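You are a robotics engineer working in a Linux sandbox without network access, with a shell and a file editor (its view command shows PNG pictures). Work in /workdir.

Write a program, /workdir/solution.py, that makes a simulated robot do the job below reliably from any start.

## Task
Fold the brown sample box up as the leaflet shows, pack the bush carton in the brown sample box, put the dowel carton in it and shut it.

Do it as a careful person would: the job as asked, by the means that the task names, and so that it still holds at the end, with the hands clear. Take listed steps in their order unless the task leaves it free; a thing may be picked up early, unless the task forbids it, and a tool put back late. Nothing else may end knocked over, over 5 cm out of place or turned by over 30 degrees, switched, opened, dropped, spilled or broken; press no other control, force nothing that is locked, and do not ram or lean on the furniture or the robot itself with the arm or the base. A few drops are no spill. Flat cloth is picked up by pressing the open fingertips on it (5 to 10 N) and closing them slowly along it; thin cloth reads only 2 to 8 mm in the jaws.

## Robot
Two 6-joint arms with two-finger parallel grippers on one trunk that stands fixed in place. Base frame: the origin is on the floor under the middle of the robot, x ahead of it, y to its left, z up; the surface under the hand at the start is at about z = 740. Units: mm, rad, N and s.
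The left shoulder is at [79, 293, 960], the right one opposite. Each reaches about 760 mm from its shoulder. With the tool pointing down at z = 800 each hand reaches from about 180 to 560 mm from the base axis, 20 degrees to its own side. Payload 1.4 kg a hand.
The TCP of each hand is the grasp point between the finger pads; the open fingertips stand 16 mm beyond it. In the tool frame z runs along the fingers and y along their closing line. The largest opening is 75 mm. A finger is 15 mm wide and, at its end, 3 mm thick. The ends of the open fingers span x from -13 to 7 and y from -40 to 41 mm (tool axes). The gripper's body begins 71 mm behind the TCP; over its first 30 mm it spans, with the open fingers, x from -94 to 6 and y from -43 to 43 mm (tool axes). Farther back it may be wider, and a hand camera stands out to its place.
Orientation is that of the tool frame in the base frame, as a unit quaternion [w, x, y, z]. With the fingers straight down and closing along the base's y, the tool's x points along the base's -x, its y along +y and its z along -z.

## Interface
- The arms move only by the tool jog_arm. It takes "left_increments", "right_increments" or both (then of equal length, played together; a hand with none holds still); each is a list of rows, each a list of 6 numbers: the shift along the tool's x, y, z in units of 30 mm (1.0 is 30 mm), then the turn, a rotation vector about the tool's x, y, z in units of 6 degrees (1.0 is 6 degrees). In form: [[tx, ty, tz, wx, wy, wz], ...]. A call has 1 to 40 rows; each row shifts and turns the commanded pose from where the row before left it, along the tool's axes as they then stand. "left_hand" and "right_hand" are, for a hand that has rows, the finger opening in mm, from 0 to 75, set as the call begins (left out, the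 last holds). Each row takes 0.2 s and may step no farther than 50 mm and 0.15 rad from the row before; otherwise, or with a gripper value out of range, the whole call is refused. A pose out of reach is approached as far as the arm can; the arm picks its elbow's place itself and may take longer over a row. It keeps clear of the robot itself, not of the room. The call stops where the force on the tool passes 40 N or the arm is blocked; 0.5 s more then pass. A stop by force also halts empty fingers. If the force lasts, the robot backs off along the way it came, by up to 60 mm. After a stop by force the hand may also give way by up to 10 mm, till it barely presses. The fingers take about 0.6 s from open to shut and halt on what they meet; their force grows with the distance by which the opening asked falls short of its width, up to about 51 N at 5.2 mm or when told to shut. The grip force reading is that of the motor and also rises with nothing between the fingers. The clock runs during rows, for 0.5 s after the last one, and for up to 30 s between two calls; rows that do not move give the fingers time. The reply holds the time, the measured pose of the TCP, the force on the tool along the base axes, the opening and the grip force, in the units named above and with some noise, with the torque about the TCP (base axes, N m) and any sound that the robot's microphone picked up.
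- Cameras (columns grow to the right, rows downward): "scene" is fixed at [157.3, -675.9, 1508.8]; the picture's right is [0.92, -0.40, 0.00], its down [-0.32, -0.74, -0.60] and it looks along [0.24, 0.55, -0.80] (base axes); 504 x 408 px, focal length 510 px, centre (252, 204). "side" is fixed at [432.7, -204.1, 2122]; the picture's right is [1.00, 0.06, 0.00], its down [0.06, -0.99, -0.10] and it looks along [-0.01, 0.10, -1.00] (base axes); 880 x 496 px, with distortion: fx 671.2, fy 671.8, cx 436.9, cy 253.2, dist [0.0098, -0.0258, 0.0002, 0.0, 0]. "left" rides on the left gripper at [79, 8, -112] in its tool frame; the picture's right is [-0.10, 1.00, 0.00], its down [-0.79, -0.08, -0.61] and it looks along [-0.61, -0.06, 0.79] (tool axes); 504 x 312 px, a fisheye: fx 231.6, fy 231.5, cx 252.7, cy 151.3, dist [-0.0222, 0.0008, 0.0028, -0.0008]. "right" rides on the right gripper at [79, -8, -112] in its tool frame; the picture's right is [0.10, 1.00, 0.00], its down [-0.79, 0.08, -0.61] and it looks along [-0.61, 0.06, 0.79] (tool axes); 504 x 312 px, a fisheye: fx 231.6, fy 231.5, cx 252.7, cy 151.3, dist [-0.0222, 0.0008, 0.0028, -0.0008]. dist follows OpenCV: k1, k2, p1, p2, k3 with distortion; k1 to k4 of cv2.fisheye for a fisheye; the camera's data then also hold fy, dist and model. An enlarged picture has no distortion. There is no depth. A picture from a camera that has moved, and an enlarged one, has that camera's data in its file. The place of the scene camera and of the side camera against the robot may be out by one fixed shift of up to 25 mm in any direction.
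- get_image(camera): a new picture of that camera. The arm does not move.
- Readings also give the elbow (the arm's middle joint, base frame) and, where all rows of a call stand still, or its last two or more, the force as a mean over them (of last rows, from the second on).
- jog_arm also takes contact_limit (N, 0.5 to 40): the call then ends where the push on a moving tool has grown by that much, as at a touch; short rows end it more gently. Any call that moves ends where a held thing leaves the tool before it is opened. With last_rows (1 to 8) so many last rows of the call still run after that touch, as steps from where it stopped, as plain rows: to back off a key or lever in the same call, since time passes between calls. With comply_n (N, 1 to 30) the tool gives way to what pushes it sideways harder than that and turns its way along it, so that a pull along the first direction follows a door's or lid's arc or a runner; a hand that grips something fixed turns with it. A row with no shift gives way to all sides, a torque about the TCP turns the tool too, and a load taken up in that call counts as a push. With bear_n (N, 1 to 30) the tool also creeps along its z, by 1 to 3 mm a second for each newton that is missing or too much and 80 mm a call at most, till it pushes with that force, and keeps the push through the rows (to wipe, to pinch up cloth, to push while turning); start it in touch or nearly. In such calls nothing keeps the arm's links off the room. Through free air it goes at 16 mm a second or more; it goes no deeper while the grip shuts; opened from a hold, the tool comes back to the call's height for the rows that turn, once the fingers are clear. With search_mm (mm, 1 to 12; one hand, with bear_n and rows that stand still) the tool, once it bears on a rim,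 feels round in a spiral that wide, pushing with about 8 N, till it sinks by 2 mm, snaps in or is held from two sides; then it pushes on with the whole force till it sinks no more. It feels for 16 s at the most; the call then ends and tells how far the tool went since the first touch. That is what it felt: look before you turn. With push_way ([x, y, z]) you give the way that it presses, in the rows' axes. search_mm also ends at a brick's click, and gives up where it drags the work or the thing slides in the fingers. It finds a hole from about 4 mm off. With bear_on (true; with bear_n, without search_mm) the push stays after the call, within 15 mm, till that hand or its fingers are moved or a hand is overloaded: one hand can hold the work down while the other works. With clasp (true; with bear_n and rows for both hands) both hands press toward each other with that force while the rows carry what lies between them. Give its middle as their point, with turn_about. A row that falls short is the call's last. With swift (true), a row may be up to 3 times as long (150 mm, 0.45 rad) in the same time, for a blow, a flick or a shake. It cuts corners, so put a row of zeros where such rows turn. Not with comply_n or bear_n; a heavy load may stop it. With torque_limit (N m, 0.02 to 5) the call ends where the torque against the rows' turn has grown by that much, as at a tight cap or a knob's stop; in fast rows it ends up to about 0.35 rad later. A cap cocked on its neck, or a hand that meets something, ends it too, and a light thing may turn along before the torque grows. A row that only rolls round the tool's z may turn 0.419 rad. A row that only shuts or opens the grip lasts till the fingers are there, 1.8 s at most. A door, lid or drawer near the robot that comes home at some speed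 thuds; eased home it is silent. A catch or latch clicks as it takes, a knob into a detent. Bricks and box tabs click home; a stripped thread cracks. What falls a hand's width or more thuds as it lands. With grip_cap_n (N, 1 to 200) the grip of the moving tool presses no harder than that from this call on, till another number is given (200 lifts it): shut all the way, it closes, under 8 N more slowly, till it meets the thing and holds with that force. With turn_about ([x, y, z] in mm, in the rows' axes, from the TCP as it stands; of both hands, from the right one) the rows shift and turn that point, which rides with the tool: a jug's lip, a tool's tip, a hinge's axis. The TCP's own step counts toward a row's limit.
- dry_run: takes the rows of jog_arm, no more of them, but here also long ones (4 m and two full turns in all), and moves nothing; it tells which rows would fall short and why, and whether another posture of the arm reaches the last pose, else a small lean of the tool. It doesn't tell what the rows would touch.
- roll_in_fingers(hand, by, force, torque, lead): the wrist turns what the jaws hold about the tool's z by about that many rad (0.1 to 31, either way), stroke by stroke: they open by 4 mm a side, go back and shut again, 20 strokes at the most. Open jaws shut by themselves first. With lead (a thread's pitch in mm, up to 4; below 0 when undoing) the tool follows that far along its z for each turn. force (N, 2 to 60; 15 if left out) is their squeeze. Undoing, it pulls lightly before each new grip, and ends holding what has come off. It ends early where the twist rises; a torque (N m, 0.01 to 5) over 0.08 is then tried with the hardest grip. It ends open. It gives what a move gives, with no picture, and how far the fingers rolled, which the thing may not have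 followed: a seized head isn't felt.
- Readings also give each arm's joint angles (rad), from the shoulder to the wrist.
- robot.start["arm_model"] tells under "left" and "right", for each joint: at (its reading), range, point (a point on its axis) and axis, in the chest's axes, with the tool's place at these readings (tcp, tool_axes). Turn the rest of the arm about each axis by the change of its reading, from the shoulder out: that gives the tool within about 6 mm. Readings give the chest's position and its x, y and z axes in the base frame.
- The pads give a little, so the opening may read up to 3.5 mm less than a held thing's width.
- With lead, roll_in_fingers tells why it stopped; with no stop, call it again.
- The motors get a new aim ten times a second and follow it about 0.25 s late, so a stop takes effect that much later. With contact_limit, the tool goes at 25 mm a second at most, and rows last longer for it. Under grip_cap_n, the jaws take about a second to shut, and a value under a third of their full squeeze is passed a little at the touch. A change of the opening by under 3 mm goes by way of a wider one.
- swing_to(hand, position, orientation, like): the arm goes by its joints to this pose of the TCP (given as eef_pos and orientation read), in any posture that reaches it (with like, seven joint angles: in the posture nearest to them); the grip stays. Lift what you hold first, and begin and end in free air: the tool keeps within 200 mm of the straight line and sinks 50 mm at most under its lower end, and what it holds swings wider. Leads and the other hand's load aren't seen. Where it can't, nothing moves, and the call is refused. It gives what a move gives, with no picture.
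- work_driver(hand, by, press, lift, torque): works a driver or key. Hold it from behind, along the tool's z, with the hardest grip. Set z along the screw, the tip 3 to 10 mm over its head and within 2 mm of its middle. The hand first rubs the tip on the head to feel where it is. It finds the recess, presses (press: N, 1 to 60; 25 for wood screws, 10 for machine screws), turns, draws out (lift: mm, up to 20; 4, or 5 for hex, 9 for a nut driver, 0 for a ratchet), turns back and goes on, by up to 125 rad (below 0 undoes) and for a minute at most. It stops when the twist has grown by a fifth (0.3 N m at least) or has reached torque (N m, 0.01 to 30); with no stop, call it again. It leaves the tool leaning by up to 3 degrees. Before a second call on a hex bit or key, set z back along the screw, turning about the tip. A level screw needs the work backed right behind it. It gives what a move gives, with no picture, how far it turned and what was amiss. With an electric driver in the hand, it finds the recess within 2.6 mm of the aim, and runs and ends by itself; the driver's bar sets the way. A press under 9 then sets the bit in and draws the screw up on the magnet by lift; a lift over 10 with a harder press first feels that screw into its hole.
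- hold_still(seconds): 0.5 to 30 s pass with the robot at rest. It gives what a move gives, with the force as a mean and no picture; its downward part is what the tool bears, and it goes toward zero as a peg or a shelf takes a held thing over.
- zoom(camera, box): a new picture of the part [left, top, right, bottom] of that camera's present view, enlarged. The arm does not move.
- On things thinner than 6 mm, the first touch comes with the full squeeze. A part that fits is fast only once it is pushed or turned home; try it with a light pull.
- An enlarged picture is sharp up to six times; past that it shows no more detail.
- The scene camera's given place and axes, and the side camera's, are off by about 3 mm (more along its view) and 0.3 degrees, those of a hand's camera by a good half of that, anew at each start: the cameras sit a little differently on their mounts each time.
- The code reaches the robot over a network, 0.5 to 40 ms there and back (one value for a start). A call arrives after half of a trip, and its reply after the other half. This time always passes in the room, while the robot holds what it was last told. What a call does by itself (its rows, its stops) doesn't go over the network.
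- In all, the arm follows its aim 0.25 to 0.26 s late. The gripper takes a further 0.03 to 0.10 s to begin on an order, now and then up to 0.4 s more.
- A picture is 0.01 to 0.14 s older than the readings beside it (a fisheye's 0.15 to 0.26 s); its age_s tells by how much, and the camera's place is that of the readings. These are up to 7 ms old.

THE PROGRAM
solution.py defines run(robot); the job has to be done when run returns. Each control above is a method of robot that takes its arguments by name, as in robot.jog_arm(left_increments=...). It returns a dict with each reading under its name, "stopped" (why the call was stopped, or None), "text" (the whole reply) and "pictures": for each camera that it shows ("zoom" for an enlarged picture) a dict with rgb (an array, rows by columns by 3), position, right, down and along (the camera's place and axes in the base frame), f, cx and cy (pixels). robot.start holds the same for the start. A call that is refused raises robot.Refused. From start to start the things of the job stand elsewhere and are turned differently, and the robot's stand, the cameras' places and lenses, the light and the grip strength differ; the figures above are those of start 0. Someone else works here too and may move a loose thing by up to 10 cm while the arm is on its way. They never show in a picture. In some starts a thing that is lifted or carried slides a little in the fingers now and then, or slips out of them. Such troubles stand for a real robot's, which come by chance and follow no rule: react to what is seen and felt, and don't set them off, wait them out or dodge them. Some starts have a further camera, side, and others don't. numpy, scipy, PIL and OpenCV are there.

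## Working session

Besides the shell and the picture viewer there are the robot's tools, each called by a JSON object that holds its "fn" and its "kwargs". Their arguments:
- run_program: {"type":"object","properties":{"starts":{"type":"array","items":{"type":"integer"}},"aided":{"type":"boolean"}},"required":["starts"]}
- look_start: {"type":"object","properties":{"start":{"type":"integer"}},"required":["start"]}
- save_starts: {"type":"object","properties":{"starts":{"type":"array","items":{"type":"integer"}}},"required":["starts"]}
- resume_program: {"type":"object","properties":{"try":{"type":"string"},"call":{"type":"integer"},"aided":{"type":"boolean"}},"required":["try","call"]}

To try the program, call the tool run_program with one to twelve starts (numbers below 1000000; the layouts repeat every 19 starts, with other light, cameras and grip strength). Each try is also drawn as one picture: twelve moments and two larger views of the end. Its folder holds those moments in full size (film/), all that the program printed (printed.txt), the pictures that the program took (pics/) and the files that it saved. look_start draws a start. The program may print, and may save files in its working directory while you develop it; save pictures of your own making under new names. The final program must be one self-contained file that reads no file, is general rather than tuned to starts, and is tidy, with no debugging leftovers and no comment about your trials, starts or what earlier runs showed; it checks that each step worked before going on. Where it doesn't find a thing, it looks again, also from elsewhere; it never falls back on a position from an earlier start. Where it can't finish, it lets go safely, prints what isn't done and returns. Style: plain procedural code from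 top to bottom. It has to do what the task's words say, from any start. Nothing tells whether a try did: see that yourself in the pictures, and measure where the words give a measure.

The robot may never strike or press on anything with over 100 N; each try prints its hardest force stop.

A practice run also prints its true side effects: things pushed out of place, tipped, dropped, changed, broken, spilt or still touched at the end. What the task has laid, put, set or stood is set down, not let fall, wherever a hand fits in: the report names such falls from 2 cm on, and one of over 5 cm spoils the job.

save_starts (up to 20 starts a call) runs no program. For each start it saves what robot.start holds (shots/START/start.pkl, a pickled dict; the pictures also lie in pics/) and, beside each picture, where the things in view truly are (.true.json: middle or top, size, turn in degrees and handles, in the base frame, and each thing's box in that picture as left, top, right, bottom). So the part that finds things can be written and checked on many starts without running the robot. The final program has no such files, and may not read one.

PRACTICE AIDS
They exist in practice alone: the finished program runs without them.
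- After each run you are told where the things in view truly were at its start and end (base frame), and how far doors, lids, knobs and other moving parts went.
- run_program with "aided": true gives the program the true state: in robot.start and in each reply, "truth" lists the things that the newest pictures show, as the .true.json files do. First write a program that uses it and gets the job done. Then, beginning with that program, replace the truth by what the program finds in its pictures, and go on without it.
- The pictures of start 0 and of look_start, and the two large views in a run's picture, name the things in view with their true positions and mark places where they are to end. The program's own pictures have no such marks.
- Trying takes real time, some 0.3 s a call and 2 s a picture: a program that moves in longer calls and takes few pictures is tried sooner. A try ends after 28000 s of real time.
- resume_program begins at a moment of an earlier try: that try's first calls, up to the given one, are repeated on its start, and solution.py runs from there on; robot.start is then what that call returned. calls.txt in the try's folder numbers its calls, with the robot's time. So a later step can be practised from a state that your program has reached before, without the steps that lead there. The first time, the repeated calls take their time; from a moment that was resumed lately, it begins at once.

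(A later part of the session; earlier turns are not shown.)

```bash
cd /workdir; sed -n 420,900p solution.py
```

```text
                  np.min((centres[:, 0] - radii)[beside_trunk], initial=999) - 190]
        centres, radii = spheres(hand, q)
        spare.append((centres[:, 2] - radii).min() - TABLE + 5)
        if not alone:
            spare.append((np.linalg.norm(centres[:, None] - others, axis=2) - radii[:, None] - their_radii).min() - 28)
    return min(spare)


def choose(hand, path, options, enough=8, alone=False):
    """The first of the options whose path(*option) has enough margin, else the best; and that margin."""
    tried = []
    for option in options:
        tried.append((margin(hand, path(*option), alone), option))
        if tried[-1][0] >= enough:
            break
    return max(tried, key=lambda t: t[0])[::-1]


# ---------------------------------------------------------------- seeing

def snap(hand):
    """A picture of the hand's camera. tint is 0 for grey and 0.5 for card; each carton's paint is 1 in its own map.
    card is 1 on card, -1 on the table, and 0 on what may hide the box: dark things and the cartons."""
    lens = S.robot.get_image(camera=real(hand))['pictures'][real(hand)]
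    rgb = cv2.GaussianBlur(lens['rgb'].astype('f4'), (0, 0), 0.7) + 6
    hues, light = np.log(rgb) @ np.float32([[1, -0.6], [0, 1], [-1, -0.4]]), rgb.mean(-1)
    tint, yellow = cv2.split(hues - S.grey.setdefault(real(hand), np.median(hues[light > np.median(light)], 0)))
    bright = light > 0.5 * np.percentile(light, 85)
    paint = {'bush': -tint / 0.8, 'dowel': np.minimum(yellow / 0.28, tint)}
    card = ((abs(tint - 0.52) < 0.27) & (yellow < 0.08)).astype('f4') - (bright & (abs(tint + 0.05) < 0.25))
    for image in paint.values():
        for contour in cv2.findContours(np.uint8(image > 0.6), cv2.RETR_EXTERNAL, cv2.CHAIN_APPROX_SIMPLE)[0]:
            hull = cv2.convexHull(contour)
            if 200 < cv2.contourArea(hull) < 20000:
                cv2.polylines(cv2.fillConvexPoly(card, hull, 0), [hull], True, 0, 5)
    u, _, vt = np.linalg.svd(np.array([lens['right'], lens['down'], lens['along']]).T)
    mount = inv(read_pose(hand)) @ np.diag([1, S.side, 1, 1]) @ pose(u @ vt, lens['position'])
    return SimpleNamespace(hand=hand, lens=lens, tint=tint, card=card, paint=paint, mount=mount,
                           joints=read_joints(hand))


def eye(view, error=None):
    e = S.error[view.hand] if error is None else error
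    return true_pose(view.hand, view.joints, e) @ view.mount @ pose(rot(e[18:]), e[15:18])


def pixels(view, points):
    """Where points, given in the camera's frame, lie in its fisheye picture."""
    lens = view.lens
    r = np.hypot(points[..., 0], points[..., 1]) + 1e-9
    t = np.arctan2(r, points[..., 2])
    scale = t * np.polyval([*lens['dist'][::-1], 1], np.minimum(t * t, 2.5)) / r
    return points[..., :2] * scale[..., None] * (lens['f'], lens['fy']) + (lens['cx'] - 0.5, lens['cy'] - 0.5)


def sample(image, places):
    return cv2.remap(image, places.astype('f4'), None, cv2.INTER_LINEAR)


def onto_table(camera, points):
    """Where the rays from the camera through these points meet the table."""
    c = camera[:3, 3]
    return c[:2] + (points[..., :2] - c[:2]) * (c[2] - TABLE) / np.maximum(c[2] - points[..., 2:], 5)


def plan_view(view, image, centre, size, cell):
    """The picture as it falls on a square of the table; rows run along y."""
    ticks = (np.arange(size) - size // 2) * cell
    x, y = np.meshgrid(centre[0] + ticks, centre[1] + ticks)
    return sample(image, pixels(view, apply(inv(eye(view)), np.stack([x, y, np.full(x.shape, TABLE)], -1))))


def rim(name):
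    """Points along a panel's outline, in the middle of the card, and the outward direction at each."""
    points, outward = [], []
    outline = PANELS[name][3]
    for a, b in zip(outline, np.roll(outline, -1, 0)):
        n = int(np.ceil(np.linalg.norm(b - a) / 5))
        points += [(*p, 1.5) for p in np.linspace(a, b, n, endpoint=False)]
        outward += [(0, 0, 0)] + [np.r_[b[1] - a[1], a[0] - b[0], 0] / np.linalg.norm(b - a)] * (n - 1)
    return np.array(points), np.array(outward)


RIMS = {name: rim(name) for name in PANELS}


def silhouette(project, angles, shape):
    """The box drawn with a function that takes points of the box frame to pixels."""
    mask = np.zeros(shape, 'f4')
    frames = panel_frames(angles)
    for name, (points, _) in RIMS.items():
        for face in project(apply(frames[name], points + [[(0, 0, -1.5)], [(0, 0, 1.5)]])):
            cv2.fillPoly(mask, [np.round(np.clip(face, -2000, 2000) * 8).astype('i4')], 1, shift=3)
    return mask


def drawn(view, M, angles):
    """The silhouette in the picture, M being the box's pose in the camera's frame."""
    return silhouette(lambda p: pixels(view, apply(M, p)), angles, view.card.shape)


def agreement(view, M, angles):
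    """The share of the box's silhouette that is card in the picture, less the share that is not,
    and less the card that juts out of it."""
    mask = np.uint8(drawn(view, M, angles))
    card = cv2.morphologyEx(np.uint8(view.card > 0.5), cv2.MORPH_OPEN, np.ones((3, 3)))
    patches = cv2.connectedComponents(card | mask)[1]
    jutting = np.isin(patches, np.unique(patches[mask > 0])) & (card > cv2.dilate(mask, np.ones((7, 7))))
    inside = view.card[mask > 0]
    return (inside.sum() - 1.5 * jutting.sum()) / (abs(inside).sum() + 200)


def search(view, place, angles, shift, turns):
    """The best match of the box's silhouette within this shift and these turns of a place."""
    cell, half, reach = 5, 75, int(shift / 5)
    seen = plan_view(view, view.card, place, 2 * (half + reach) + 1, cell)
    camera, found = eye(view), []
    for turn in turns:
        box = on_table(place[0], place[1], place[2] + turn)
        mask = silhouette(lambda p: (onto_table(camera, apply(box, p)) - place[:2]) / cell + half, angles,
                          (2 * half + 1,) * 2)
        scores = cv2.matchTemplate(seen, 2 * mask - cv2.dilate(mask, np.ones((11, 11))), cv2.TM_CCORR)
        _, score, _, spot = cv2.minMaxLoc(scores)
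        found.append((score, *(place[:2] + (np.array(spot) - reach) * cell), place[2] + turn))
    return np.array(max(found)[1:])


def find_edges(view, M, angles, reach):
    """For each panel: points of its outline, where the picture shows them, and the edge's normal there."""
    mask, frames, edges = drawn(view, M, angles), panel_frames(angles), {}
    steps = np.arange(-reach - 3, reach + 3.01, 0.5)
    for name, (points, outward) in RIMS.items():
        def place(p):
            return pixels(view, apply(M @ frames[name], p))
        middle = place(points)
        normal = (place(points + np.cross(outward, (0, 0, 1))) - middle)[:, ::-1] * (1, -1)
        normal *= np.sign(((place(points + outward) - middle) * normal).sum(1, keepdims=True))
        normal /= np.linalg.norm(normal, axis=1, keepdims=True) + 1e-9
        face = np.sign(((place(points + (0, 0, 1)) - middle) * normal).sum(1, keepdims=True))
        points = points + face * (0, 0, 1.5)
        line = place(points)[:, None] + normal[:, None] * steps[:, None]
        tint, card, model = (sample(image, line) for image in (view.tint, view.card, mask))
        drop = (tint[:, 3:-9] - tint[:, 9:-3]) * ((card[:, :-12] > 0.5) & (card[:, 12:] < -0.5))
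        weight = (drop * np.exp(-(steps[6:-6] / reach) ** 2 / 2))
        weight = drop ** 2 * (abs(np.arange(drop.shape[1]) - weight.argmax(1)[:, None]) <= 2)
        offset = weight @ steps[6:-6] / (weight.sum(1) + 1e-9)
        free = (model[:, (steps >= 2) & (steps <= 5)].max(1) < 0.5) & outward.any(1)
        good = free & (drop.max(1) > 0.2) & (abs(offset) < reach - 0.5)
        if good.any():
            edges[name] = points[good], (place(points) + normal * offset[:, None])[good], normal[good]
    return edges


def fit_edges(view, model, spread, reaches):
    """Fit the unknowns of model(x) -> (box in the camera's frame, angles) to the edges in the picture."""
    x = np.zeros(len(spread))
    for reach in reaches:
        edges = find_edges(view, *model(x * spread), reach)

        def misses(x):
            M, angles = model(x * spread)
            frames = panel_frames(angles)
            return np.concatenate([((pixels(view, apply(M @ frames[name], p)) - seen) * normal).sum(1)
                                   for name, (p, seen, normal) in edges.items()] + [x])
        fit = least_squares(misses, x, loss='soft_l1', f_scale=reach / 8, max_nfev=8)
        x = fit.x
    count = (abs(fit.fun[:-len(x)]) < 1).sum()
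    covariance = np.linalg.inv(fit.jac.T @ fit.jac + np.eye(len(x))) * np.outer(spread, spread)
    return x * spread, covariance, count


def sighting(view, place):
    """The camera's pose in the flat blank's frame, its weights, and the number of edge points that fit."""
    rough = inv(on_table(*place)) @ eye(view)

    def model(x):
        return inv(rough @ pose(rot(x[3:]), x[:3])), {}
    x, covariance, count = fit_edges(view, model, np.array([25, 25, 25, 0.07, 0.07, 0.07]), (16, 10, 6, 3, 3))
    covariance += np.diag([0.4] * 3 + [0.002] * 3) ** 2
    return inv(model(x)[0]), np.linalg.cholesky(np.linalg.inv(covariance)).T, count


def calibrate(sets):
    """Fit both arms' errors to sets of sightings, each set with the blank in one place. Returns the last place."""
    middle = {hand: solve(hand, pose(facing(180), (350, y, 800)), S.joints[hand])[0]
              for hand, y in zip(HANDS, (200, -200))}

    def unpack(x):
        return (dict(zip(HANDS, x[:42].reshape(2, 21) * ARM_SPREAD)),
                x[42:].reshape(-1, 3) * (10, 10, 2) + [place for place, _ in sets])

    def misses(x):
        errors, places = unpack(x)
        parts = [x[:42], x[42:] / 5]
        for hand, q in middle.items():
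            parts.append((true_pose(hand, q, errors[hand]) - forward(hand, q)[0])[:3, 3] / (4, 6, 3))
        for place, (_, sightings) in zip(places, sets):
            parts += [weights @ difference(on_table(*place) @ camera, eye(view, errors[view.hand]))
                      for view, camera, weights in sightings]
        return np.concatenate(parts)
    fit = least_squares(misses, np.zeros(42 + 3 * len(sets)), max_nfev=10)
    fit = least_squares(misses, fit.x, loss='soft_l1', f_scale=2, max_nfev=6)
    S.error, places = unpack(fit.x)
    for hand in HANDS:
        S.goal[hand] = push(true_pose(hand, S.joints[hand]))
    return places[-1]


def measure_box(view, angles, unsure, shift, turns):
    """Fit the box's place and hinge angles to a picture, beginning with these angles. Also gives the agreement."""
    place, camera, expected, angles = search(view, S.place, angles, shift, turns), eye(view), angles, dict(angles)
    M = inv(camera) @ on_table(*place)
    for name in unsure:
        def score(a):
            return (drawn(view, M, {**angles, name: a}) * view.card).sum() - 3 * abs(a - expected[name])
        angles[name] = max([angles[name], *range(0, 112, 6)], key=score)
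    names = [name for name in PANELS if angles[name] or name in unsure]
    spread = np.r_[[0.4] * 3, [0.003] * 3, 15, 15, 4, [8 if name in unsure else 1.5 for name in names]]

    def model(x):
        return (inv(camera @ pose(rot(x[3:6]), x[:3])) @ on_table(*place + x[6:9]),
                {**angles, **{name: angles[name] + d for name, d in zip(names, x[9:])}})
    x, _, count = fit_edges(view, model, spread, (10, 6, 3))
    return agreement(view, *model(x)) if count >= 40 else 0, place + x[6:9], model(x)[1]


def look(hand, *unsure):
    """Find the box from where the hand is. The angles of the panels named may be far from what is expected."""
    view = snap(hand)
    fits = [measure_box(view, S.angles, unsure, 25, (0, -3, 3))]
    if fits[0][0] < 0.88:
        fits.append(measure_box(view, S.angles, unsure, 130, range(-36, 37, 4)))
    if unsure and max(fit[0] for fit in fits) < 0.88:
        fits += [measure_box(view, {**S.angles, **dict(zip(unsure, guess))}, unsure, 130, range(-12, 13, 4))
                 for guess in product((0, 30, 60, 90), repeat=min(2, len(unsure)))]
    score, place, angles = max(fits, key=lambda fit: fit[0])
    if score > 0.82:
        S.place = place
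        S.angles.update({name: angles[name] for name in unsure})
    return score > 0.82


def find_carton(view, name, centre, radius, misfit):
    """The carton's place on the table within this radius of a point, or None. misfit is an angle of view."""
    cell, camera = radius / 120, eye(view)
    paint = plan_view(view, view.paint[name], centre, 241, cell)
    blobs = [cv2.morphologyEx(np.uint8(paint > level), cv2.MORPH_CLOSE, np.ones((5, 5))) for level in (0.36, 0.18)]
    corners = (np.indices((2, 2, 2)).reshape(3, -1).T - (0.5, 0.5, 0)) * CARTONS[name]
    turns = np.linspace(0, 2 * np.pi, 36, endpoint=False)
    directions = np.array([np.cos(turns), np.sin(turns)])
    found = []
    for contour in [c for blob in blobs for c in cv2.findContours(blob, cv2.RETR_EXTERNAL, cv2.CHAIN_APPROX_NONE)[0]]:
        if 800 < cv2.contourArea(cv2.convexHull(contour)) * cell ** 2 < 12000:
            points = (contour[:, 0] - 120) * cell + centre[:2]
            extent = (points @ directions).max(0) + cell / 3

            def misses(place):
                return (onto_table(camera, apply(on_table(*place), corners)) @ directions).max(0) - extent
            for yaw in (0, 60, 120):
                fit = least_squares(misses, (*points.mean(0), yaw), loss='soft_l1', max_nfev=15)
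                distance = np.linalg.norm((*fit.x[:2], TABLE) - camera[:3, 3])
                if fit.x[0] > 220:
                    found.append(((fit.fun.std() + abs(fit.fun.mean()) / 2) / distance, *fit.x))
    return np.array(min(found)[1:]) if found and min(found)[0] < misfit else None


# ---------------------------------------------------------------- getting ready

# Views of the whole table, the left hand's mirrored for the right: x, y, z, turn, pitch, roll.
SURVEY = ((290, 200, 990, 0, 0, 0), (290, 200, 990, 0, -30, 0), (350, 170, 900, 45, -10, 20))
SURVEY_MORE = ((330, 330, 990, 0, -15, -10), (300, 150, 980, -30, 15, 0), (380, 200, 960, 25, -20, 0))
# Views of the blank at its first station, for both hands alike: x, z, turn, pitch, roll.
CLOSE_VIEWS = ((300, 880, 0, -5, 0), (310, 830, 50, -15, 0), (350, 815, 45, 10, -22), (370, 810, 0, -35, 0),
               (350, 815, -50, 10, 22), (310, 830, -45, -15, -10))
# Places of the box (x, y, yaw) that keep the work within reach and clear of the robot and the leaflet.
FAR_SIDE_STATION = (335, -35, 180)
NEAR_SIDE_STATION = (392, -25, 175)
FRONT_STATION = (362, -25, 177)
NEAR_WING_STATION = (392, -25, 178)
LID_STATION = (372, -8, 177)
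PARKING_Y = 250


def rest(*hands):
    """Out of the other hand's way."""
    travel({hand: pose(facing(180), (280, 330, 930) if hand == 'left' else (280, -380, 990)) for hand in hands})


def retreat():
    """Let go of the box and draw both hands back, the higher one first. A carton stays in the fingers."""
    for hand in sorted(HANDS, key=lambda hand: -read_pose(hand)[2, 3]):
        for drawn_back in (50, 0):
            restart(hand)
            T, aside = S.goal[hand][0], pose(p=(0, 30 if hand == 'left' else -30, 0))
            try:
                if T[2, 3] > TABLE + 150:
                    move({hand: aside @ T}, slack=100)
                    break
                if reading(hand, 'width') > 1.2 and not holding(hand):
                    fingers(hand, max(reading(hand, 'width'), 60), FULL_GRIP)
                T = T @ pose(p=(0, 0, -drawn_back))
                move({hand: [T, raised(T, 30), aside @ raised(T, 110 - drawn_back)]}, slack=100)
                break
            except RuntimeError as trouble:
                print(f'could not draw back: {trouble}')
                restart(hand)


def attempt(action, *arguments):
    """Do something; if the robot stops or cannot reach, draw back and return False."""
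    try:
        outcome = action(*arguments)
        return outcome is None or bool(outcome)
    except (RuntimeError, ValueError, S.robot.Refused) as trouble:
        print(f'{action.__name__}: {trouble}')
        retreat()
        return False


def survey(x, y, z, turn, pitch, roll):
    z = max(z, 1000) if S.angles['back'] > 10 else z
    travel({hand: pose(facing(180 - s * turn, pitch, s * roll), (x, s * y, z)) for hand, s in zip(HANDS, (1, -1))},
           {hand: 75 for hand in HANDS}, still=1)
    return [snap(hand) for hand in HANDS]


def sightings(views, place):
    found = [(view, *sighting(view, search(view, place, {}, 70, (0, -6, 6)))) for view in views]
    return [(view, camera, weights) for view, camera, weights, count in found
            if count > 70 and agreement(view, inv(camera), {}) > 0.8]


def find_blank():
    """Find the flat blank, choose the hands' parts, and calibrate the arms on it for a first time."""
    for view_pose in SURVEY + SURVEY_MORE:
        found = []
        for view in survey(*view_pose):
            for yaw in (0, 180):
                place = search(view, np.array([400, 0, yaw]), {}, 450, range(-90, 90, 5))
                found.append((sighting(view, place)[2], *place))
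        count, x, y, yaw = max(found)
        if count > 150:
            break
    else:
        return False
    if np.cos(np.radians(yaw)) > 0:
        load_arms(-1)
        y, yaw = -y, 180 - yaw
    place = np.array([x, y, yaw % 360])
    views = [view for view_pose in SURVEY for view in survey(*view_pose)]
    S.sets = [(place, sightings(views, place))]
    S.place = calibrate(S.sets)
    S.cartons = {name: seen_from_afar(views, name) for name in CARTONS}
    return True


def seen_from_afar(views, name):
    for misfit in (0.015, 0.05):
        for view in views:
            place = find_carton(view, name, np.array([450, 100 * S.side]), 420, misfit)
            if place is not None:
                return place
    return None


def seek_carton(name):
    """Look for a carton all over the table."""
    for view_pose in SURVEY + SURVEY_MORE:
        place = seen_from_afar(survey(*view_pose), name)
        if place is not None:
            S.cartons[name] = place
            return
    raise RuntimeError(f'the {name} carton is not to be seen')


def over_carton(place, way, height):
    azimuth, pitch = way
    return on_table(*place) @ at(facing(azimuth, pitch), (0, 0, height))


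def way_to_carry(hand, places, pitches):
    """How to hold a carton so that the hand reaches all of these places, and the margin."""
    return choose(hand, lambda *way: [over_carton(place, way, z) for place in places for z in (3, 75)],
                  [(azimuth, pitch) for pitch in pitches for azimuth in (0, 180)], 3, alone=True)


def way_to_press(hand, points, force, ways=None):
    """The lean and twist with which the fingertips can press on all of these points, and the margin."""
    def path(*way):
        poses = [leaning(hand, p, *way) for p in points]
        return [waypoint for T in poses for waypoint in (push(T, (0, 0, -force)), raised(T, 65))]
    return choose(hand, path, ways or product((15, 0, 30, -15, 40, 50, 60), (0, 75, -75)), alone=True)


def see_carton(hand, name, hover):
    """Look at the carton from this pose; if it is not there, look all over. True if it lay where expected."""
    expected, second = S.cartons[name], hover @ pose(spin(y=12), (-20, 0, -50))
    for T in (hover, second if margin(hand, second, alone=True) > 0 else raised(hover, 15)):
        travel({hand: T}, {hand: 75}, still=1)
        place = find_carton(snap(hand), name, expected, 170, 0.015)
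        if place is not None:
            break
    else:
        seek_carton(name)
        return False
    place[2] += 180 * round((expected[2] - place[2]) / 180)
    S.cartons[name] = place
    return np.linalg.norm((place - expected)[:2]) < 25 and abs((place - expected)[2]) < 20


def slide(goals, ways, force, steps):
    """Press closed fingertips on things and slide them; goals(t) gives each hand's point for t from 0 to 1."""
    def tips(t):
        return {hand: leaning(hand, point, *ways[hand]) for hand, point in goals(t).items()}
    down = np.array([0, 0, -force])
    travel({hand: raised(T, 55) for hand, T in tips(0).items()}, {hand: 0 for hand in ways})
    move({hand: [raised(T, 6), push(T, down)] for hand, T in tips(0).items()}, step=12)
    landing = {hand: apply(where(hand), TIP) - point for hand, point in goals(0).items()}
    for times in (np.arange(1, steps + 1) / steps, (1, 1), (1, 1)):
        left = {hand: (point + landing[hand] - apply(where(hand), TIP)) * (1, 1, 0) for hand, point in goals(1).items()}
        if max(map(np.linalg.norm, left.values())) < 4:
            break
        move({hand: [push(tips(t)[hand], down + 0.4 * force * d / max(np.linalg.norm(d), 6)) for t in times]
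              for hand, d in left.items()}, step=50)
    move({hand: [push(T, down / 3), raised(T, 15), raised(T, 70)] for hand, T in tips(1).items()})


def slide_carton(hand, name, shift):
    p, shift = np.r_[S.cartons[name][:2], TABLE + 16], np.r_[shift, 0]
    way, spare = way_to_press(hand, [p, p + shift], 5)
    if spare < -5:
        seek_carton(name)
        raise RuntimeError(f'the {name} carton is out of reach')
    if see_carton(hand, name, raised(leaning(hand, p, *way), 60)):
        p[:2] = S.cartons[name][:2]
        slide(lambda t: {hand: p + t * shift}, {hand: way}, 5, int(np.linalg.norm(shift) / 14) + 2)
        S.cartons[name][:2] += shift[:2]


def bring_in_reach(hand, name):
    """Slide a carton toward the hand's shoulder, or outward if it lies too near the robot."""
    p = S.cartons[name][:2]
    inward = (S.arm[hand].points[0][:2] - p) * max(0.05, 1 - 420 / span(hand, (*p, 0)))
    slide_carton(hand, name, inward if p[0] > 300 else (340 - p[0], 0))


def holding(hand):
    """Whether a carton that was taken up is still in the fingers."""
    if S.held[hand] and abs(reading(hand, 'width') - CARTONS[S.held[hand]][1] + 1) > 4:
        S.held[hand] = None
    return bool(S.held[hand])


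def pick(hand, name, way, floor=0):
    """Take the carton up from where it lies. False if it had moved or is not in the fingers.
    If something kept a finger from getting down beside it, it is slid along for the next try."""
    if not see_carton(hand, name, over_carton(S.cartons[name], way, 75)):
        return False
    place, width = S.cartons[name], CARTONS[name][1]
    room = 16 if floor else 30
    move({hand: [over_carton(place, way, 65), over_carton(place, way, 30),
                 push(over_carton(place, way, floor + 2), (0, 0, -2))]}, {hand: width + room}, step=18)
    z = apply(where(hand), TIP)[2] - TABLE
    move({hand: over_carton(place, way, min(z, floor + 6) + 3)}, {hand: width - 9}, step=2, still=3)
    S.held[hand], S.taken = name, (way, floor)
    if holding(hand):
        move({hand: over_carton(place, way, 85 if floor else 30)}, step=12)
    if not holding(hand):
        move({hand: over_carton(place, way, 85)}, {hand: width + room})
        if z > 7 and not floor:
            along = on_table(*place)[:2, 0]
            slide_carton(hand, name, along * np.copysign(60, along @ ((400, PARKING_Y) - place[:2])))
    return holding(hand)


def set_down(hand, name, place, way, floor=0):
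    """Lower the held carton until it bears on what is under it, and let go."""
    low = over_carton(place, way, floor + 4)
    move({hand: [raised(low, 10), push(low, (0, 0, -2))]}, step=12)
    if apply(where(hand), TIP)[2] > TABLE + floor + 17:
        raise RuntimeError(f'the {name} carton does not go down')
```

```bash
cd /workdir; sed -n 900,1300p solution.py
```

```text
        raise RuntimeError(f'the {name} carton does not go down')
    move({hand: raised(low, 1)}, {hand: CARTONS[name][1] + 14}, still=1)
    S.held[hand], S.cartons[name] = None, np.array(place, float)
    move({hand: raised(low, 85)})


def parked(place):
    """Clear of the blank at all of its stations, and in the left hand's easy reach."""
    half = 43 * abs(np.sin(np.radians(place[2]))) + 24 * abs(np.cos(np.radians(place[2])))
    return place[1] - half > max(PARKING_Y, blank_top()) - 32 and place[0] > 280 and span('left', (*place[:2], 0)) < 450


def blank_top():
    """A carton at this y or beyond is clear of the blank as it now lies."""
    corners = np.concatenate([outline for *_, outline in PANELS.values()])
    return apply(on_table(*S.place), np.c_[corners, np.zeros(len(corners))])[:, 1].max() + 55


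def move_carton(name):
    """One step toward the parking place. A carton on the right is first put where the left hand gets at it."""
    place, other = S.cartons[name], S.cartons['dowel' if name == 'bush' else 'bush']
    hand = 'left' if place[1] > -60 else 'right'
    slots = [(x, max(PARKING_Y, blank_top()), 0) for x in range(310, 490, 10)] if hand == 'left' else [(285, -15, 90)]
    slot = max(slots, key=lambda slot: min(np.linalg.norm(slot[:2] - other[:2]), 110))
    options = [(way_to_carry(hand, (place, goal), (0, -12, 12)), goal) for goal in (slot, np.add(slot, (0, 0, 180)))]
    (way, spare), slot = max(options, key=lambda option: (min(option[0][1], 3), -abs(option[0][0][1])))
    rest(OTHER[hand])
    if spare < 0:
        bring_in_reach(hand, name)
    elif holding(hand) or pick(hand, name, way):
        travel({hand: over_carton(slot, way, 45)})
        if holding(hand):
            set_down(hand, name, slot, way)
        else:
            seek_carton(name)


def park_cartons():
    """Bring both cartons out of the blank's way, to where the left hand can pack them later."""
    for _ in range(14):
        for name in CARTONS:
            if S.cartons[name] is None and not attempt(seek_carton, name):
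                return False
        waiting = [name for name, place in S.cartons.items() if not parked(place)]
        if not waiting:
            return True
        attempt(move_carton, min(waiting, key=lambda name: S.cartons[name][0]))
    return False


def drag(station):
    """Slide the blank toward a station with both hands, aiming beyond it since the fingertips creep on the card.
    Where one hand cannot get at it, the other brings it nearer first."""
    beyond = np.clip(0.3 * (station - S.place), (-15, -25, -4), (15, 25, 4))
    start, goal = on_table(*S.place), on_table(*station + beyond)

    def best(hand, spots, end):
        options = [(*way_to_press(hand, [apply(box, spot) for box in (start, end)], 8), spot) for spot in spots]
        return max(options, key=lambda option: (min(option[1], 3), -max(abs(option[0][0]), 30)))
    plans = {'left': best('left', [(0, -115, 2), (0, -165, 2), (-55, -115, 2)], goal),
             'right': best('right', [(0, 230, 2), (0, 180, 2), (-55, 180, 2)], goal)}
    for hand, (way, spare, _) in plans.items():
        if spare < 0 or way[0] > 40:
            goal = on_table(station[0] + 20, station[1] - (80 if hand == 'left' else -10), S.place[2])
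            plans = {OTHER[hand]: best(OTHER[hand], [(0, 50, 2), (0, 0, 2), (0, 100, 2)], goal)}
            rest(hand)
            break

    def goals(t):
        box = on_table(*S.place + t * (place_of(goal) - S.place))
        return {hand: apply(box, spot) for hand, (_, _, spot) in plans.items()}
    longest = max(np.linalg.norm(goals(1)[hand] - goals(0)[hand]) for hand in plans)
    slide(goals, {hand: plan[0] for hand, plan in plans.items()}, 8, int(longest / 13) + 2)
    S.place = place_of(goal)


def overlook(*unsure):
    """Find the box from high above, with one hand or the other."""
    for hand, y, pitch in (('right', -70, -5), ('left', 120, -5), ('right', -200, -20), ('left', 30, -20)):
        rest(OTHER[hand])
        p = (np.clip(S.place[0] - 50, 270, 380), y, 1000 if S.angles['back'] > 10 else 950)
        travel({hand: pose(facing(homeward(hand, p), pitch), p)}, None if holding(hand) else {hand: 75}, still=1)
        if look(hand, *unsure):
            return
    raise RuntimeError('the box is not to be seen')


def crease_frame(name):
    """On a crease, with x across it toward the panel's edge and z up."""
    parent, point, (ax, ay), _ = PANELS[name]
    frame = pose(spin(z=np.degrees(np.arctan2(ax, -ay))), (*point, 0))
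    return on_table(*S.place) @ panel_frames(S.angles)[parent] @ frame


def inner_tip(way, opening):
    lean, _, camera = way
    return np.array([5 if lean > 0 else -8 if lean < 0 else 0, -camera * opening / 2, 16])


def astride(crease, way, roll, opening, x, z, press=0, share=1, shove=0):
    """Fingers closing across a crease and rolled inward, the inner tip at (x, z); share is its part of the press.
    A way is the tool's lean toward its camera, its place along the crease, and the side its camera is on."""
    lean, along, camera = way
    tip = inner_tip(way, opening)
    T = crease @ at(spin(y=-roll) @ facing(90 * camera, -lean), (x, along, z), tip)
    return push(T, crease[:3, :3] @ (-shove, 0, -press), tip * (1, share, 1))


def carry(station):
    """Pinch a standing side and slide the box to a station."""
    shift = on_table(*station) @ inv(on_table(*S.place))

    def pinch(name, way, z, moved=np.eye(4)):
        tilt = 90 - S.angles[name]
        return astride(moved @ crease_frame(name), way, -tilt, 0, 28 * np.tan(np.radians(tilt)), z)

    def path(*option):
        return [pinch(*option, z, moved) for moved in (np.eye(4), shift) for z in (30, 90)]
    options = [(name, (lean, along, camera)) for lean in (0, 15, -15, 30, -30) for name in ('near side', 'far side')
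               if S.angles[name] > 65 for along, camera in ((-25, 1), (-25, -1), (25, 1), (25, -1))]
    plans = {hand: choose(hand, path, options, alone=True) for hand in ('right', 'left')}
    hand = max(plans, key=lambda hand: min(plans[hand][1], 5))
    option = plans[hand][0]
    rest(OTHER[hand])
    travel({hand: pinch(*option, 90)[0]}, {hand: 45})
    move({hand: pinch(*option, 30)}, step=18)
    fingers(hand, 0, 20)
    move({hand: pinch(*option, 30, shift)}, step=10, turn=2.5, still=1)
    fingers(hand, 45, FULL_GRIP)
    move({hand: pinch(*option, 90, shift)})
    S.place = np.array(station, float)


def near_station(station, shift, turn):
    return np.linalg.norm((S.place - station)[:2]) < shift and abs(S.place[2] - station[2]) < turn


def bring_to(station, shift=12, turn=3):
    for _ in range(5):
        if near_station(station, shift, turn):
            return True
        attempt(carry if S.angles['far side'] > 65 else drag, station)
        attempt(overlook)
    return near_station(station, shift, turn)


def lay_out_blank():
    """Slide the blank in front of the robot, and calibrate the arms on it from close by."""
    if not (attempt(overlook) and bring_to(FAR_SIDE_STATION, 18, 5)):
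        return False
    views = []
    for x, z, turn, pitch, roll in CLOSE_VIEWS:
        places = {'left': (x, 100, z), 'right': (x, -215, z)}
        travel({hand: pose(facing(homeward(hand, p) + turn, pitch, roll), p) for hand, p in places.items()},
               {hand: 75 for hand in HANDS}, still=1)
        views += [snap(hand) for hand in HANDS]
    found = sightings(views, S.place)
    if min(sum(view.hand == hand for view, *_ in found) for hand in HANDS) < 3:
        return False
    S.place = calibrate(S.sets + [(S.place, found)])
    return True


# ---------------------------------------------------------------- folding
# A crease that is held at an angle springs back to about 0.63 * (angle - 10), so each panel is folded too far.

# Panels that are raised from the table. name: (hand, width, places along the crease and sides for the camera)
CREASES = {'far side': ('right', 55.3, ((-30, 1), (-30, -1), (-10, 1), (-10, -1))),
           'near side': ('right', 55.3, ((40, 1), (40, -1), (55, 1), (55, -1))),
           'inner': ('left', 53.7, ((20, 1), (-20, -1), (0, 1), (0, -1))),
           'far wing': ('right', 47.2, ((-220, 1), (-220, -1))),
           'near wing': ('right', 47.2, ((220, 1), (220, -1))),
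           'flap': ('right', 46.7, ((35, 1), (-35, -1)))}
# The left hand's way across the front wall's crease; the lean lets the gripper's body bear on the wall.
FRONT_WAY = (-22, 48, 1)


def springs_back_to(angle):
    return 0.63 * (angle - 10)


def needed_for(rest_angle):
    return rest_angle / 0.63 + 10


def fingertips(hand, crease, way):
    """(x, z) of the inner and of the outer fingertip in the crease's frame."""
    width = reading(hand, 'width')
    return apply(inv(crease) @ where(hand), [inner_tip(way, width), inner_tip(way, -width)])[:, ::2]


def way_across(name, stances, leans=(0, 15, 25, -15)):
    """The tool's lean, its place along the crease and the camera's side, such that these stances are reached."""
    hand, _, places = CREASES[name]
    crease = crease_frame(name)
    return choose(hand, lambda *way: [astride(crease, way, *stance) for stance in stances],
                  [(lean, *place) for lean in leans for place in places])


def lift(name, leans):
    """Squeeze the panel between its edge and a fingertip anchored at the crease, and roll it up about that tip.
    The crease is stiffest at about 15 degrees; there the hand presses hardest, shoves inward and tightens."""
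    hand, width, _ = CREASES[name]
    way, _ = way_across(name, [(42, 50, 0, 0, 7), (0, 63, 0, 75), (0, 60, 0, 0, 18), (25, 50, 0, 0, 11)], leans)
    crease, angle = crease_frame(name), S.angles[name]
    extent = width * np.cos(np.radians(angle))

    def stance(*numbers):
        return astride(crease, way, *numbers)

    def both_down(x, z, press=0, share=0):
        return stance(-np.degrees(2.5 / extent), extent + 9, x, z, press, share)
    travel({hand: stance(0, extent + 9, -4, 75)[0]}, {hand: extent + 9})
    move({hand: both_down(-4, 9)}, step=15, still=1)
    trim(hand)
    move({hand: [both_down(-4, 3), both_down(-4, 2, 4)]}, step=3)
    x, z = fingertips(hand, crease, way)[0]
    move({hand: both_down(x, z, 17, 0.6)})
    for opening in extent + 1 - 3.2 * np.arange(4):
        fingers(hand, opening)
        if reading(hand, 'gripper_force') > 4:
            break
    x = fingertips(hand, crease, way)[0, 0]
    for roll, press, shove, squeeze in ((0, 20, 1, 0), (6, 20, 4, 12), (14, 20, 4, 12), (25, 17.5, 3, 11),
                                        (33, 14, 2, 9), (42, 11, 1, 6)):
        if reading(hand, 'gripper_force') < squeeze:
            opening, x = opening - 3.2, x + 1
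        move({hand: stance(roll, opening + 2, x, z, press, 1, shove)}, {hand: opening}, turn=3.5)
        reached = roll + np.degrees(np.arccos(min(1, (reading(hand, 'width') + 2) / width))) - 6
        slipped = angle < 15 and roll > 10 and reading(hand, 'gripper_force') < 1.5
        if slipped or reached > 78:
            break
    if not slipped:
        wait(3)
    x = fingertips(hand, crease, way)[0, 0]
    move({hand: stance(roll, 70, x - 5, 2.5, 4)}, {hand: 70}, still=1)
    S.bias[hand] = np.zeros(6)
    move({hand: [stance(roll, 70, x - 5, 8), stance(0.7 * roll, 70, x - 13, 20), stance(0, 70, x - 17, 80)]})
    S.angles[name] = max(angle, springs_back_to(reached))


def bend(name, most):
    """Pinch the half-raised panel upright, and roll it on over the crease as far as the arm can."""
    hand, width, _ = CREASES[name]
    crease, extent = crease_frame(name), width * np.cos(np.radians(S.angles[name]))

    def pinch(roll, depth, press=0):
        return roll, 0, -depth * np.sin(np.radians(roll)), 1.5 + depth * np.cos(np.radians(roll)), press
    for roll in most - np.arange(0, 20, 5):
        way, spare = way_across(name, [pinch(roll, 17, 6), (0, 0, extent / 2, 80), pinch(0, 15, 2),
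                                       pinch(roll / 2, 16, 3)])
        if spare > -8:
            break

    def stance(*numbers):
        return astride(crease, way, *numbers)
    travel({hand: stance(0, 0, extent / 2 + 1, 82)[0]}, {hand: extent + 22})
    move({hand: stance(0, 0, extent / 2 + 1, 16.5)}, step=15)
    move({hand: stance(*pinch(0, 15, 2))}, {hand: 0}, 15, step=5, still=4)
    move({hand: [stance(*pinch(roll / 2, 16, 3)), stance(*pinch(roll, 17, 6))]}, {hand: 0}, 25, turn=4.5)
    wait(7)
    S.angles[name] = max(S.angles[name], springs_back_to(85 + roll))
    back = min(S.angles[name] - 87, -3)
    move({hand: stance(*pinch(max(back, -15), 16, 1))}, turn=6)
    fingers(hand, 45 - back, FULL_GRIP)
    move({hand: stance(0, 0, -back / 2, 85)})


def flatten(name, angle):
    """Anchor one fingertip well inside a standing panel, and close the other finger down on it."""
    hand, width, _ = CREASES[name]
    crease, x = crease_frame(name), -width - 8
    way, _ = way_across(name, [(8, 75, x, 80), (8, 75, x, 2, 12), (30, 60, x, 2, 12)])

    def stance(*numbers):
        return astride(crease, way, *numbers)
    travel({hand: stance(6, 75, x + 12, 80)[0]}, {hand: 75})
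    move({hand: [stance(6, 75, x + 12, 30), stance(8, 75, x, 10), stance(8, 75, x, 2, 12)]}, step=15)
    for roll, opening in ((10, width + 18), (13, width + 13), (21, width + 9)):
        move({hand: stance(roll, opening, x - 2, 2, 12)}, {hand: opening}, turn=4.5)
    for opening in (width + 5, width - 5, 35, 30, 25, 21, 17, 13):
        move({hand: stance(30, opening, x - 3, 2, 12)}, {hand: opening}, turn=4.5)
        inner, outer = fingertips(hand, crease, way)
        if np.degrees(np.arctan2(outer[1] - inner[1] + 3, outer[0])) > angle - 2:
            break
    wait(7)
    S.angles[name] = max(S.angles[name], springs_back_to(angle))
    for opening in (opening + 12, opening / 2 + 43, 75):
        move({hand: stance(30, opening, x + 2, 2, 8)}, {hand: opening})
    move({hand: [stance(15, 75, x + 5, 8), stance(6, 75, x + 14, 30), stance(0, 75, x + 16, 85)]}, step=15)


def inspect(name):
    """Look at a panel from the side on which its edge stands out against the table."""
    hand = CREASES[name][0]
    stance = (0, 0, 45 if S.angles[name] < 55 else -35, 90)
    way, _ = way_across(name, [stance, (0, 60, 0, 0, 14)])
    travel({hand: astride(crease_frame(name), way, *stance)[0]}, {hand: 75}, still=1)
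    if not look(hand, name):
        overlook(name)


def raise_panel(name, station, wanted, roll=0, least=None):
    """Work on a panel until it rests at the wanted angle, or at the least where flattening gains no more.
    roll is how far the hand may lie over."""
    rest(OTHER[CREASES[name][0]])
    aim, leans = 90, (0, 15, -15, 25)
    for _ in range(24):
        if not attempt(inspect, name):
            continue
        angle = S.angles[name]
        if angle >= wanted:
            return True
        if not near_station(station, 20, 5):
            bring_to(station)
            rest(OTHER[CREASES[name][0]])
        elif angle < 30 or not roll:
            attempt(lift, name, leans)
            leans = leans if S.angles[name] > angle + 8 else leans[1:] + leans[:1]
        elif angle < 66:
            attempt(bend, name, roll)
        else:
            attempt(flatten, name, needed_for(aim))
            aim, wanted = min(aim + 2, 96), max(wanted - 1.5, least)
    return False


def fold_sides():
    return (raise_panel('far side', FAR_SIDE_STATION, 82, 55, 77) and bring_to(NEAR_SIDE_STATION)
            and raise_panel('near side', NEAR_SIDE_STATION, 82, 45, 77))


def hold_down(hand, T, force):
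    """Press the blank on the table with the closed fingertips."""
    travel({hand: raised(T, 70)}, {hand: 0})
    move({hand: [raised(T, 8), push(T, (0, 0, -force))]}, step=20)


def lift_off(hand):
    T = S.goal[hand][0]
    move({hand: [raised(T, 4), raised(T, 70)]})


def fold_ear(hand, name, angle):
    """Fork the ear from above and twist it round its upright crease."""
    side = PANELS[name][0]
    outward, end = np.sign(PANELS[name][3].mean(0))
    box, start, standing = on_table(*S.place), S.angles[name], S.angles[side]

    def fork(way, ear, wall=85, up=0):
        camera, pitch = way
        x, z = np.array([0, end * camera, 0]), np.array([-outward, 0, 0])
        R = spin(x=end * max(0, 20 - ear)) @ spin(z=outward * end * pitch) @ np.array([x, np.cross(z, x), z]).T
        frame = box @ panel_frames({side: wall, name: ear})[name]
        return raised(frame @ at(R, (outward * 120.8, end * (116.8 + 1.5 * camera), 1.5)), up)

    def path(*way):
        return [fork(way, start, standing, 64)] + [fork(way, a) for a in np.linspace(start, angle, 6)]
    way, _ = choose(hand, path, [(-1, 0), (1, 20), (-1, 15), (1, 30), (-1, -15), (1, 10), (-1, 30), (1, 40)])
    travel({hand: fork(way, start, standing, 64)}, {hand: 36})
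    move({hand: fork(way, start, standing)}, step=20)
    fingers(hand, 4)
    move({hand: [fork(way, a) for a in np.linspace(start + 10, angle, 10)]})
    wait(7)
    S.angles[name] = springs_back_to(angle)
    move({hand: [fork(way, a) for a in np.linspace(angle - 10, S.angles[name], 5)]}, {hand: 12})
    fingers(hand, 20)
    move({hand: fork(way, S.angles[name], up=64)})


def look_along(hand, y, *unsure):
    """Look at the box from over its middle line, from the hand's own end."""
    T = on_table(*S.place) @ at(facing(90 if hand == 'right' else -90), (0, y, 105))
    travel({hand: T}, {hand: 75}, still=1)
    if not look(hand, *unsure):
        overlook(*unsure)


def fold_ear_pair(end, hand, spot, angle):
    """Fold both ears at one end, while the other hand holds the blank at a spot near its other end."""
    holder, names = OTHER[hand], [f'near {end} ear', f'far {end} ear']

    def fold(name):
        p = apply(on_table(*S.place), spot)
        way, _ = way_to_press(holder, [p], 12, product((32, 22), (0, 35, -35)))
        hold_down(holder, leaning(holder, p, *way), 12)
        fold_ear(hand, name, angle)
        lift_off(holder)
    rest(holder)
    for _ in range(7):
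        if not attempt(look_along, hand, -110 * np.sign(spot[1]), *names):
            continue
        waiting = [name for name in names if S.angles[name] < 65]
        if not waiting:
            return True
        if near_station(FRONT_STATION, 20, 5):
            attempt(fold, waiting[0])
        else:
            bring_to(FRONT_STATION)
    return False
```

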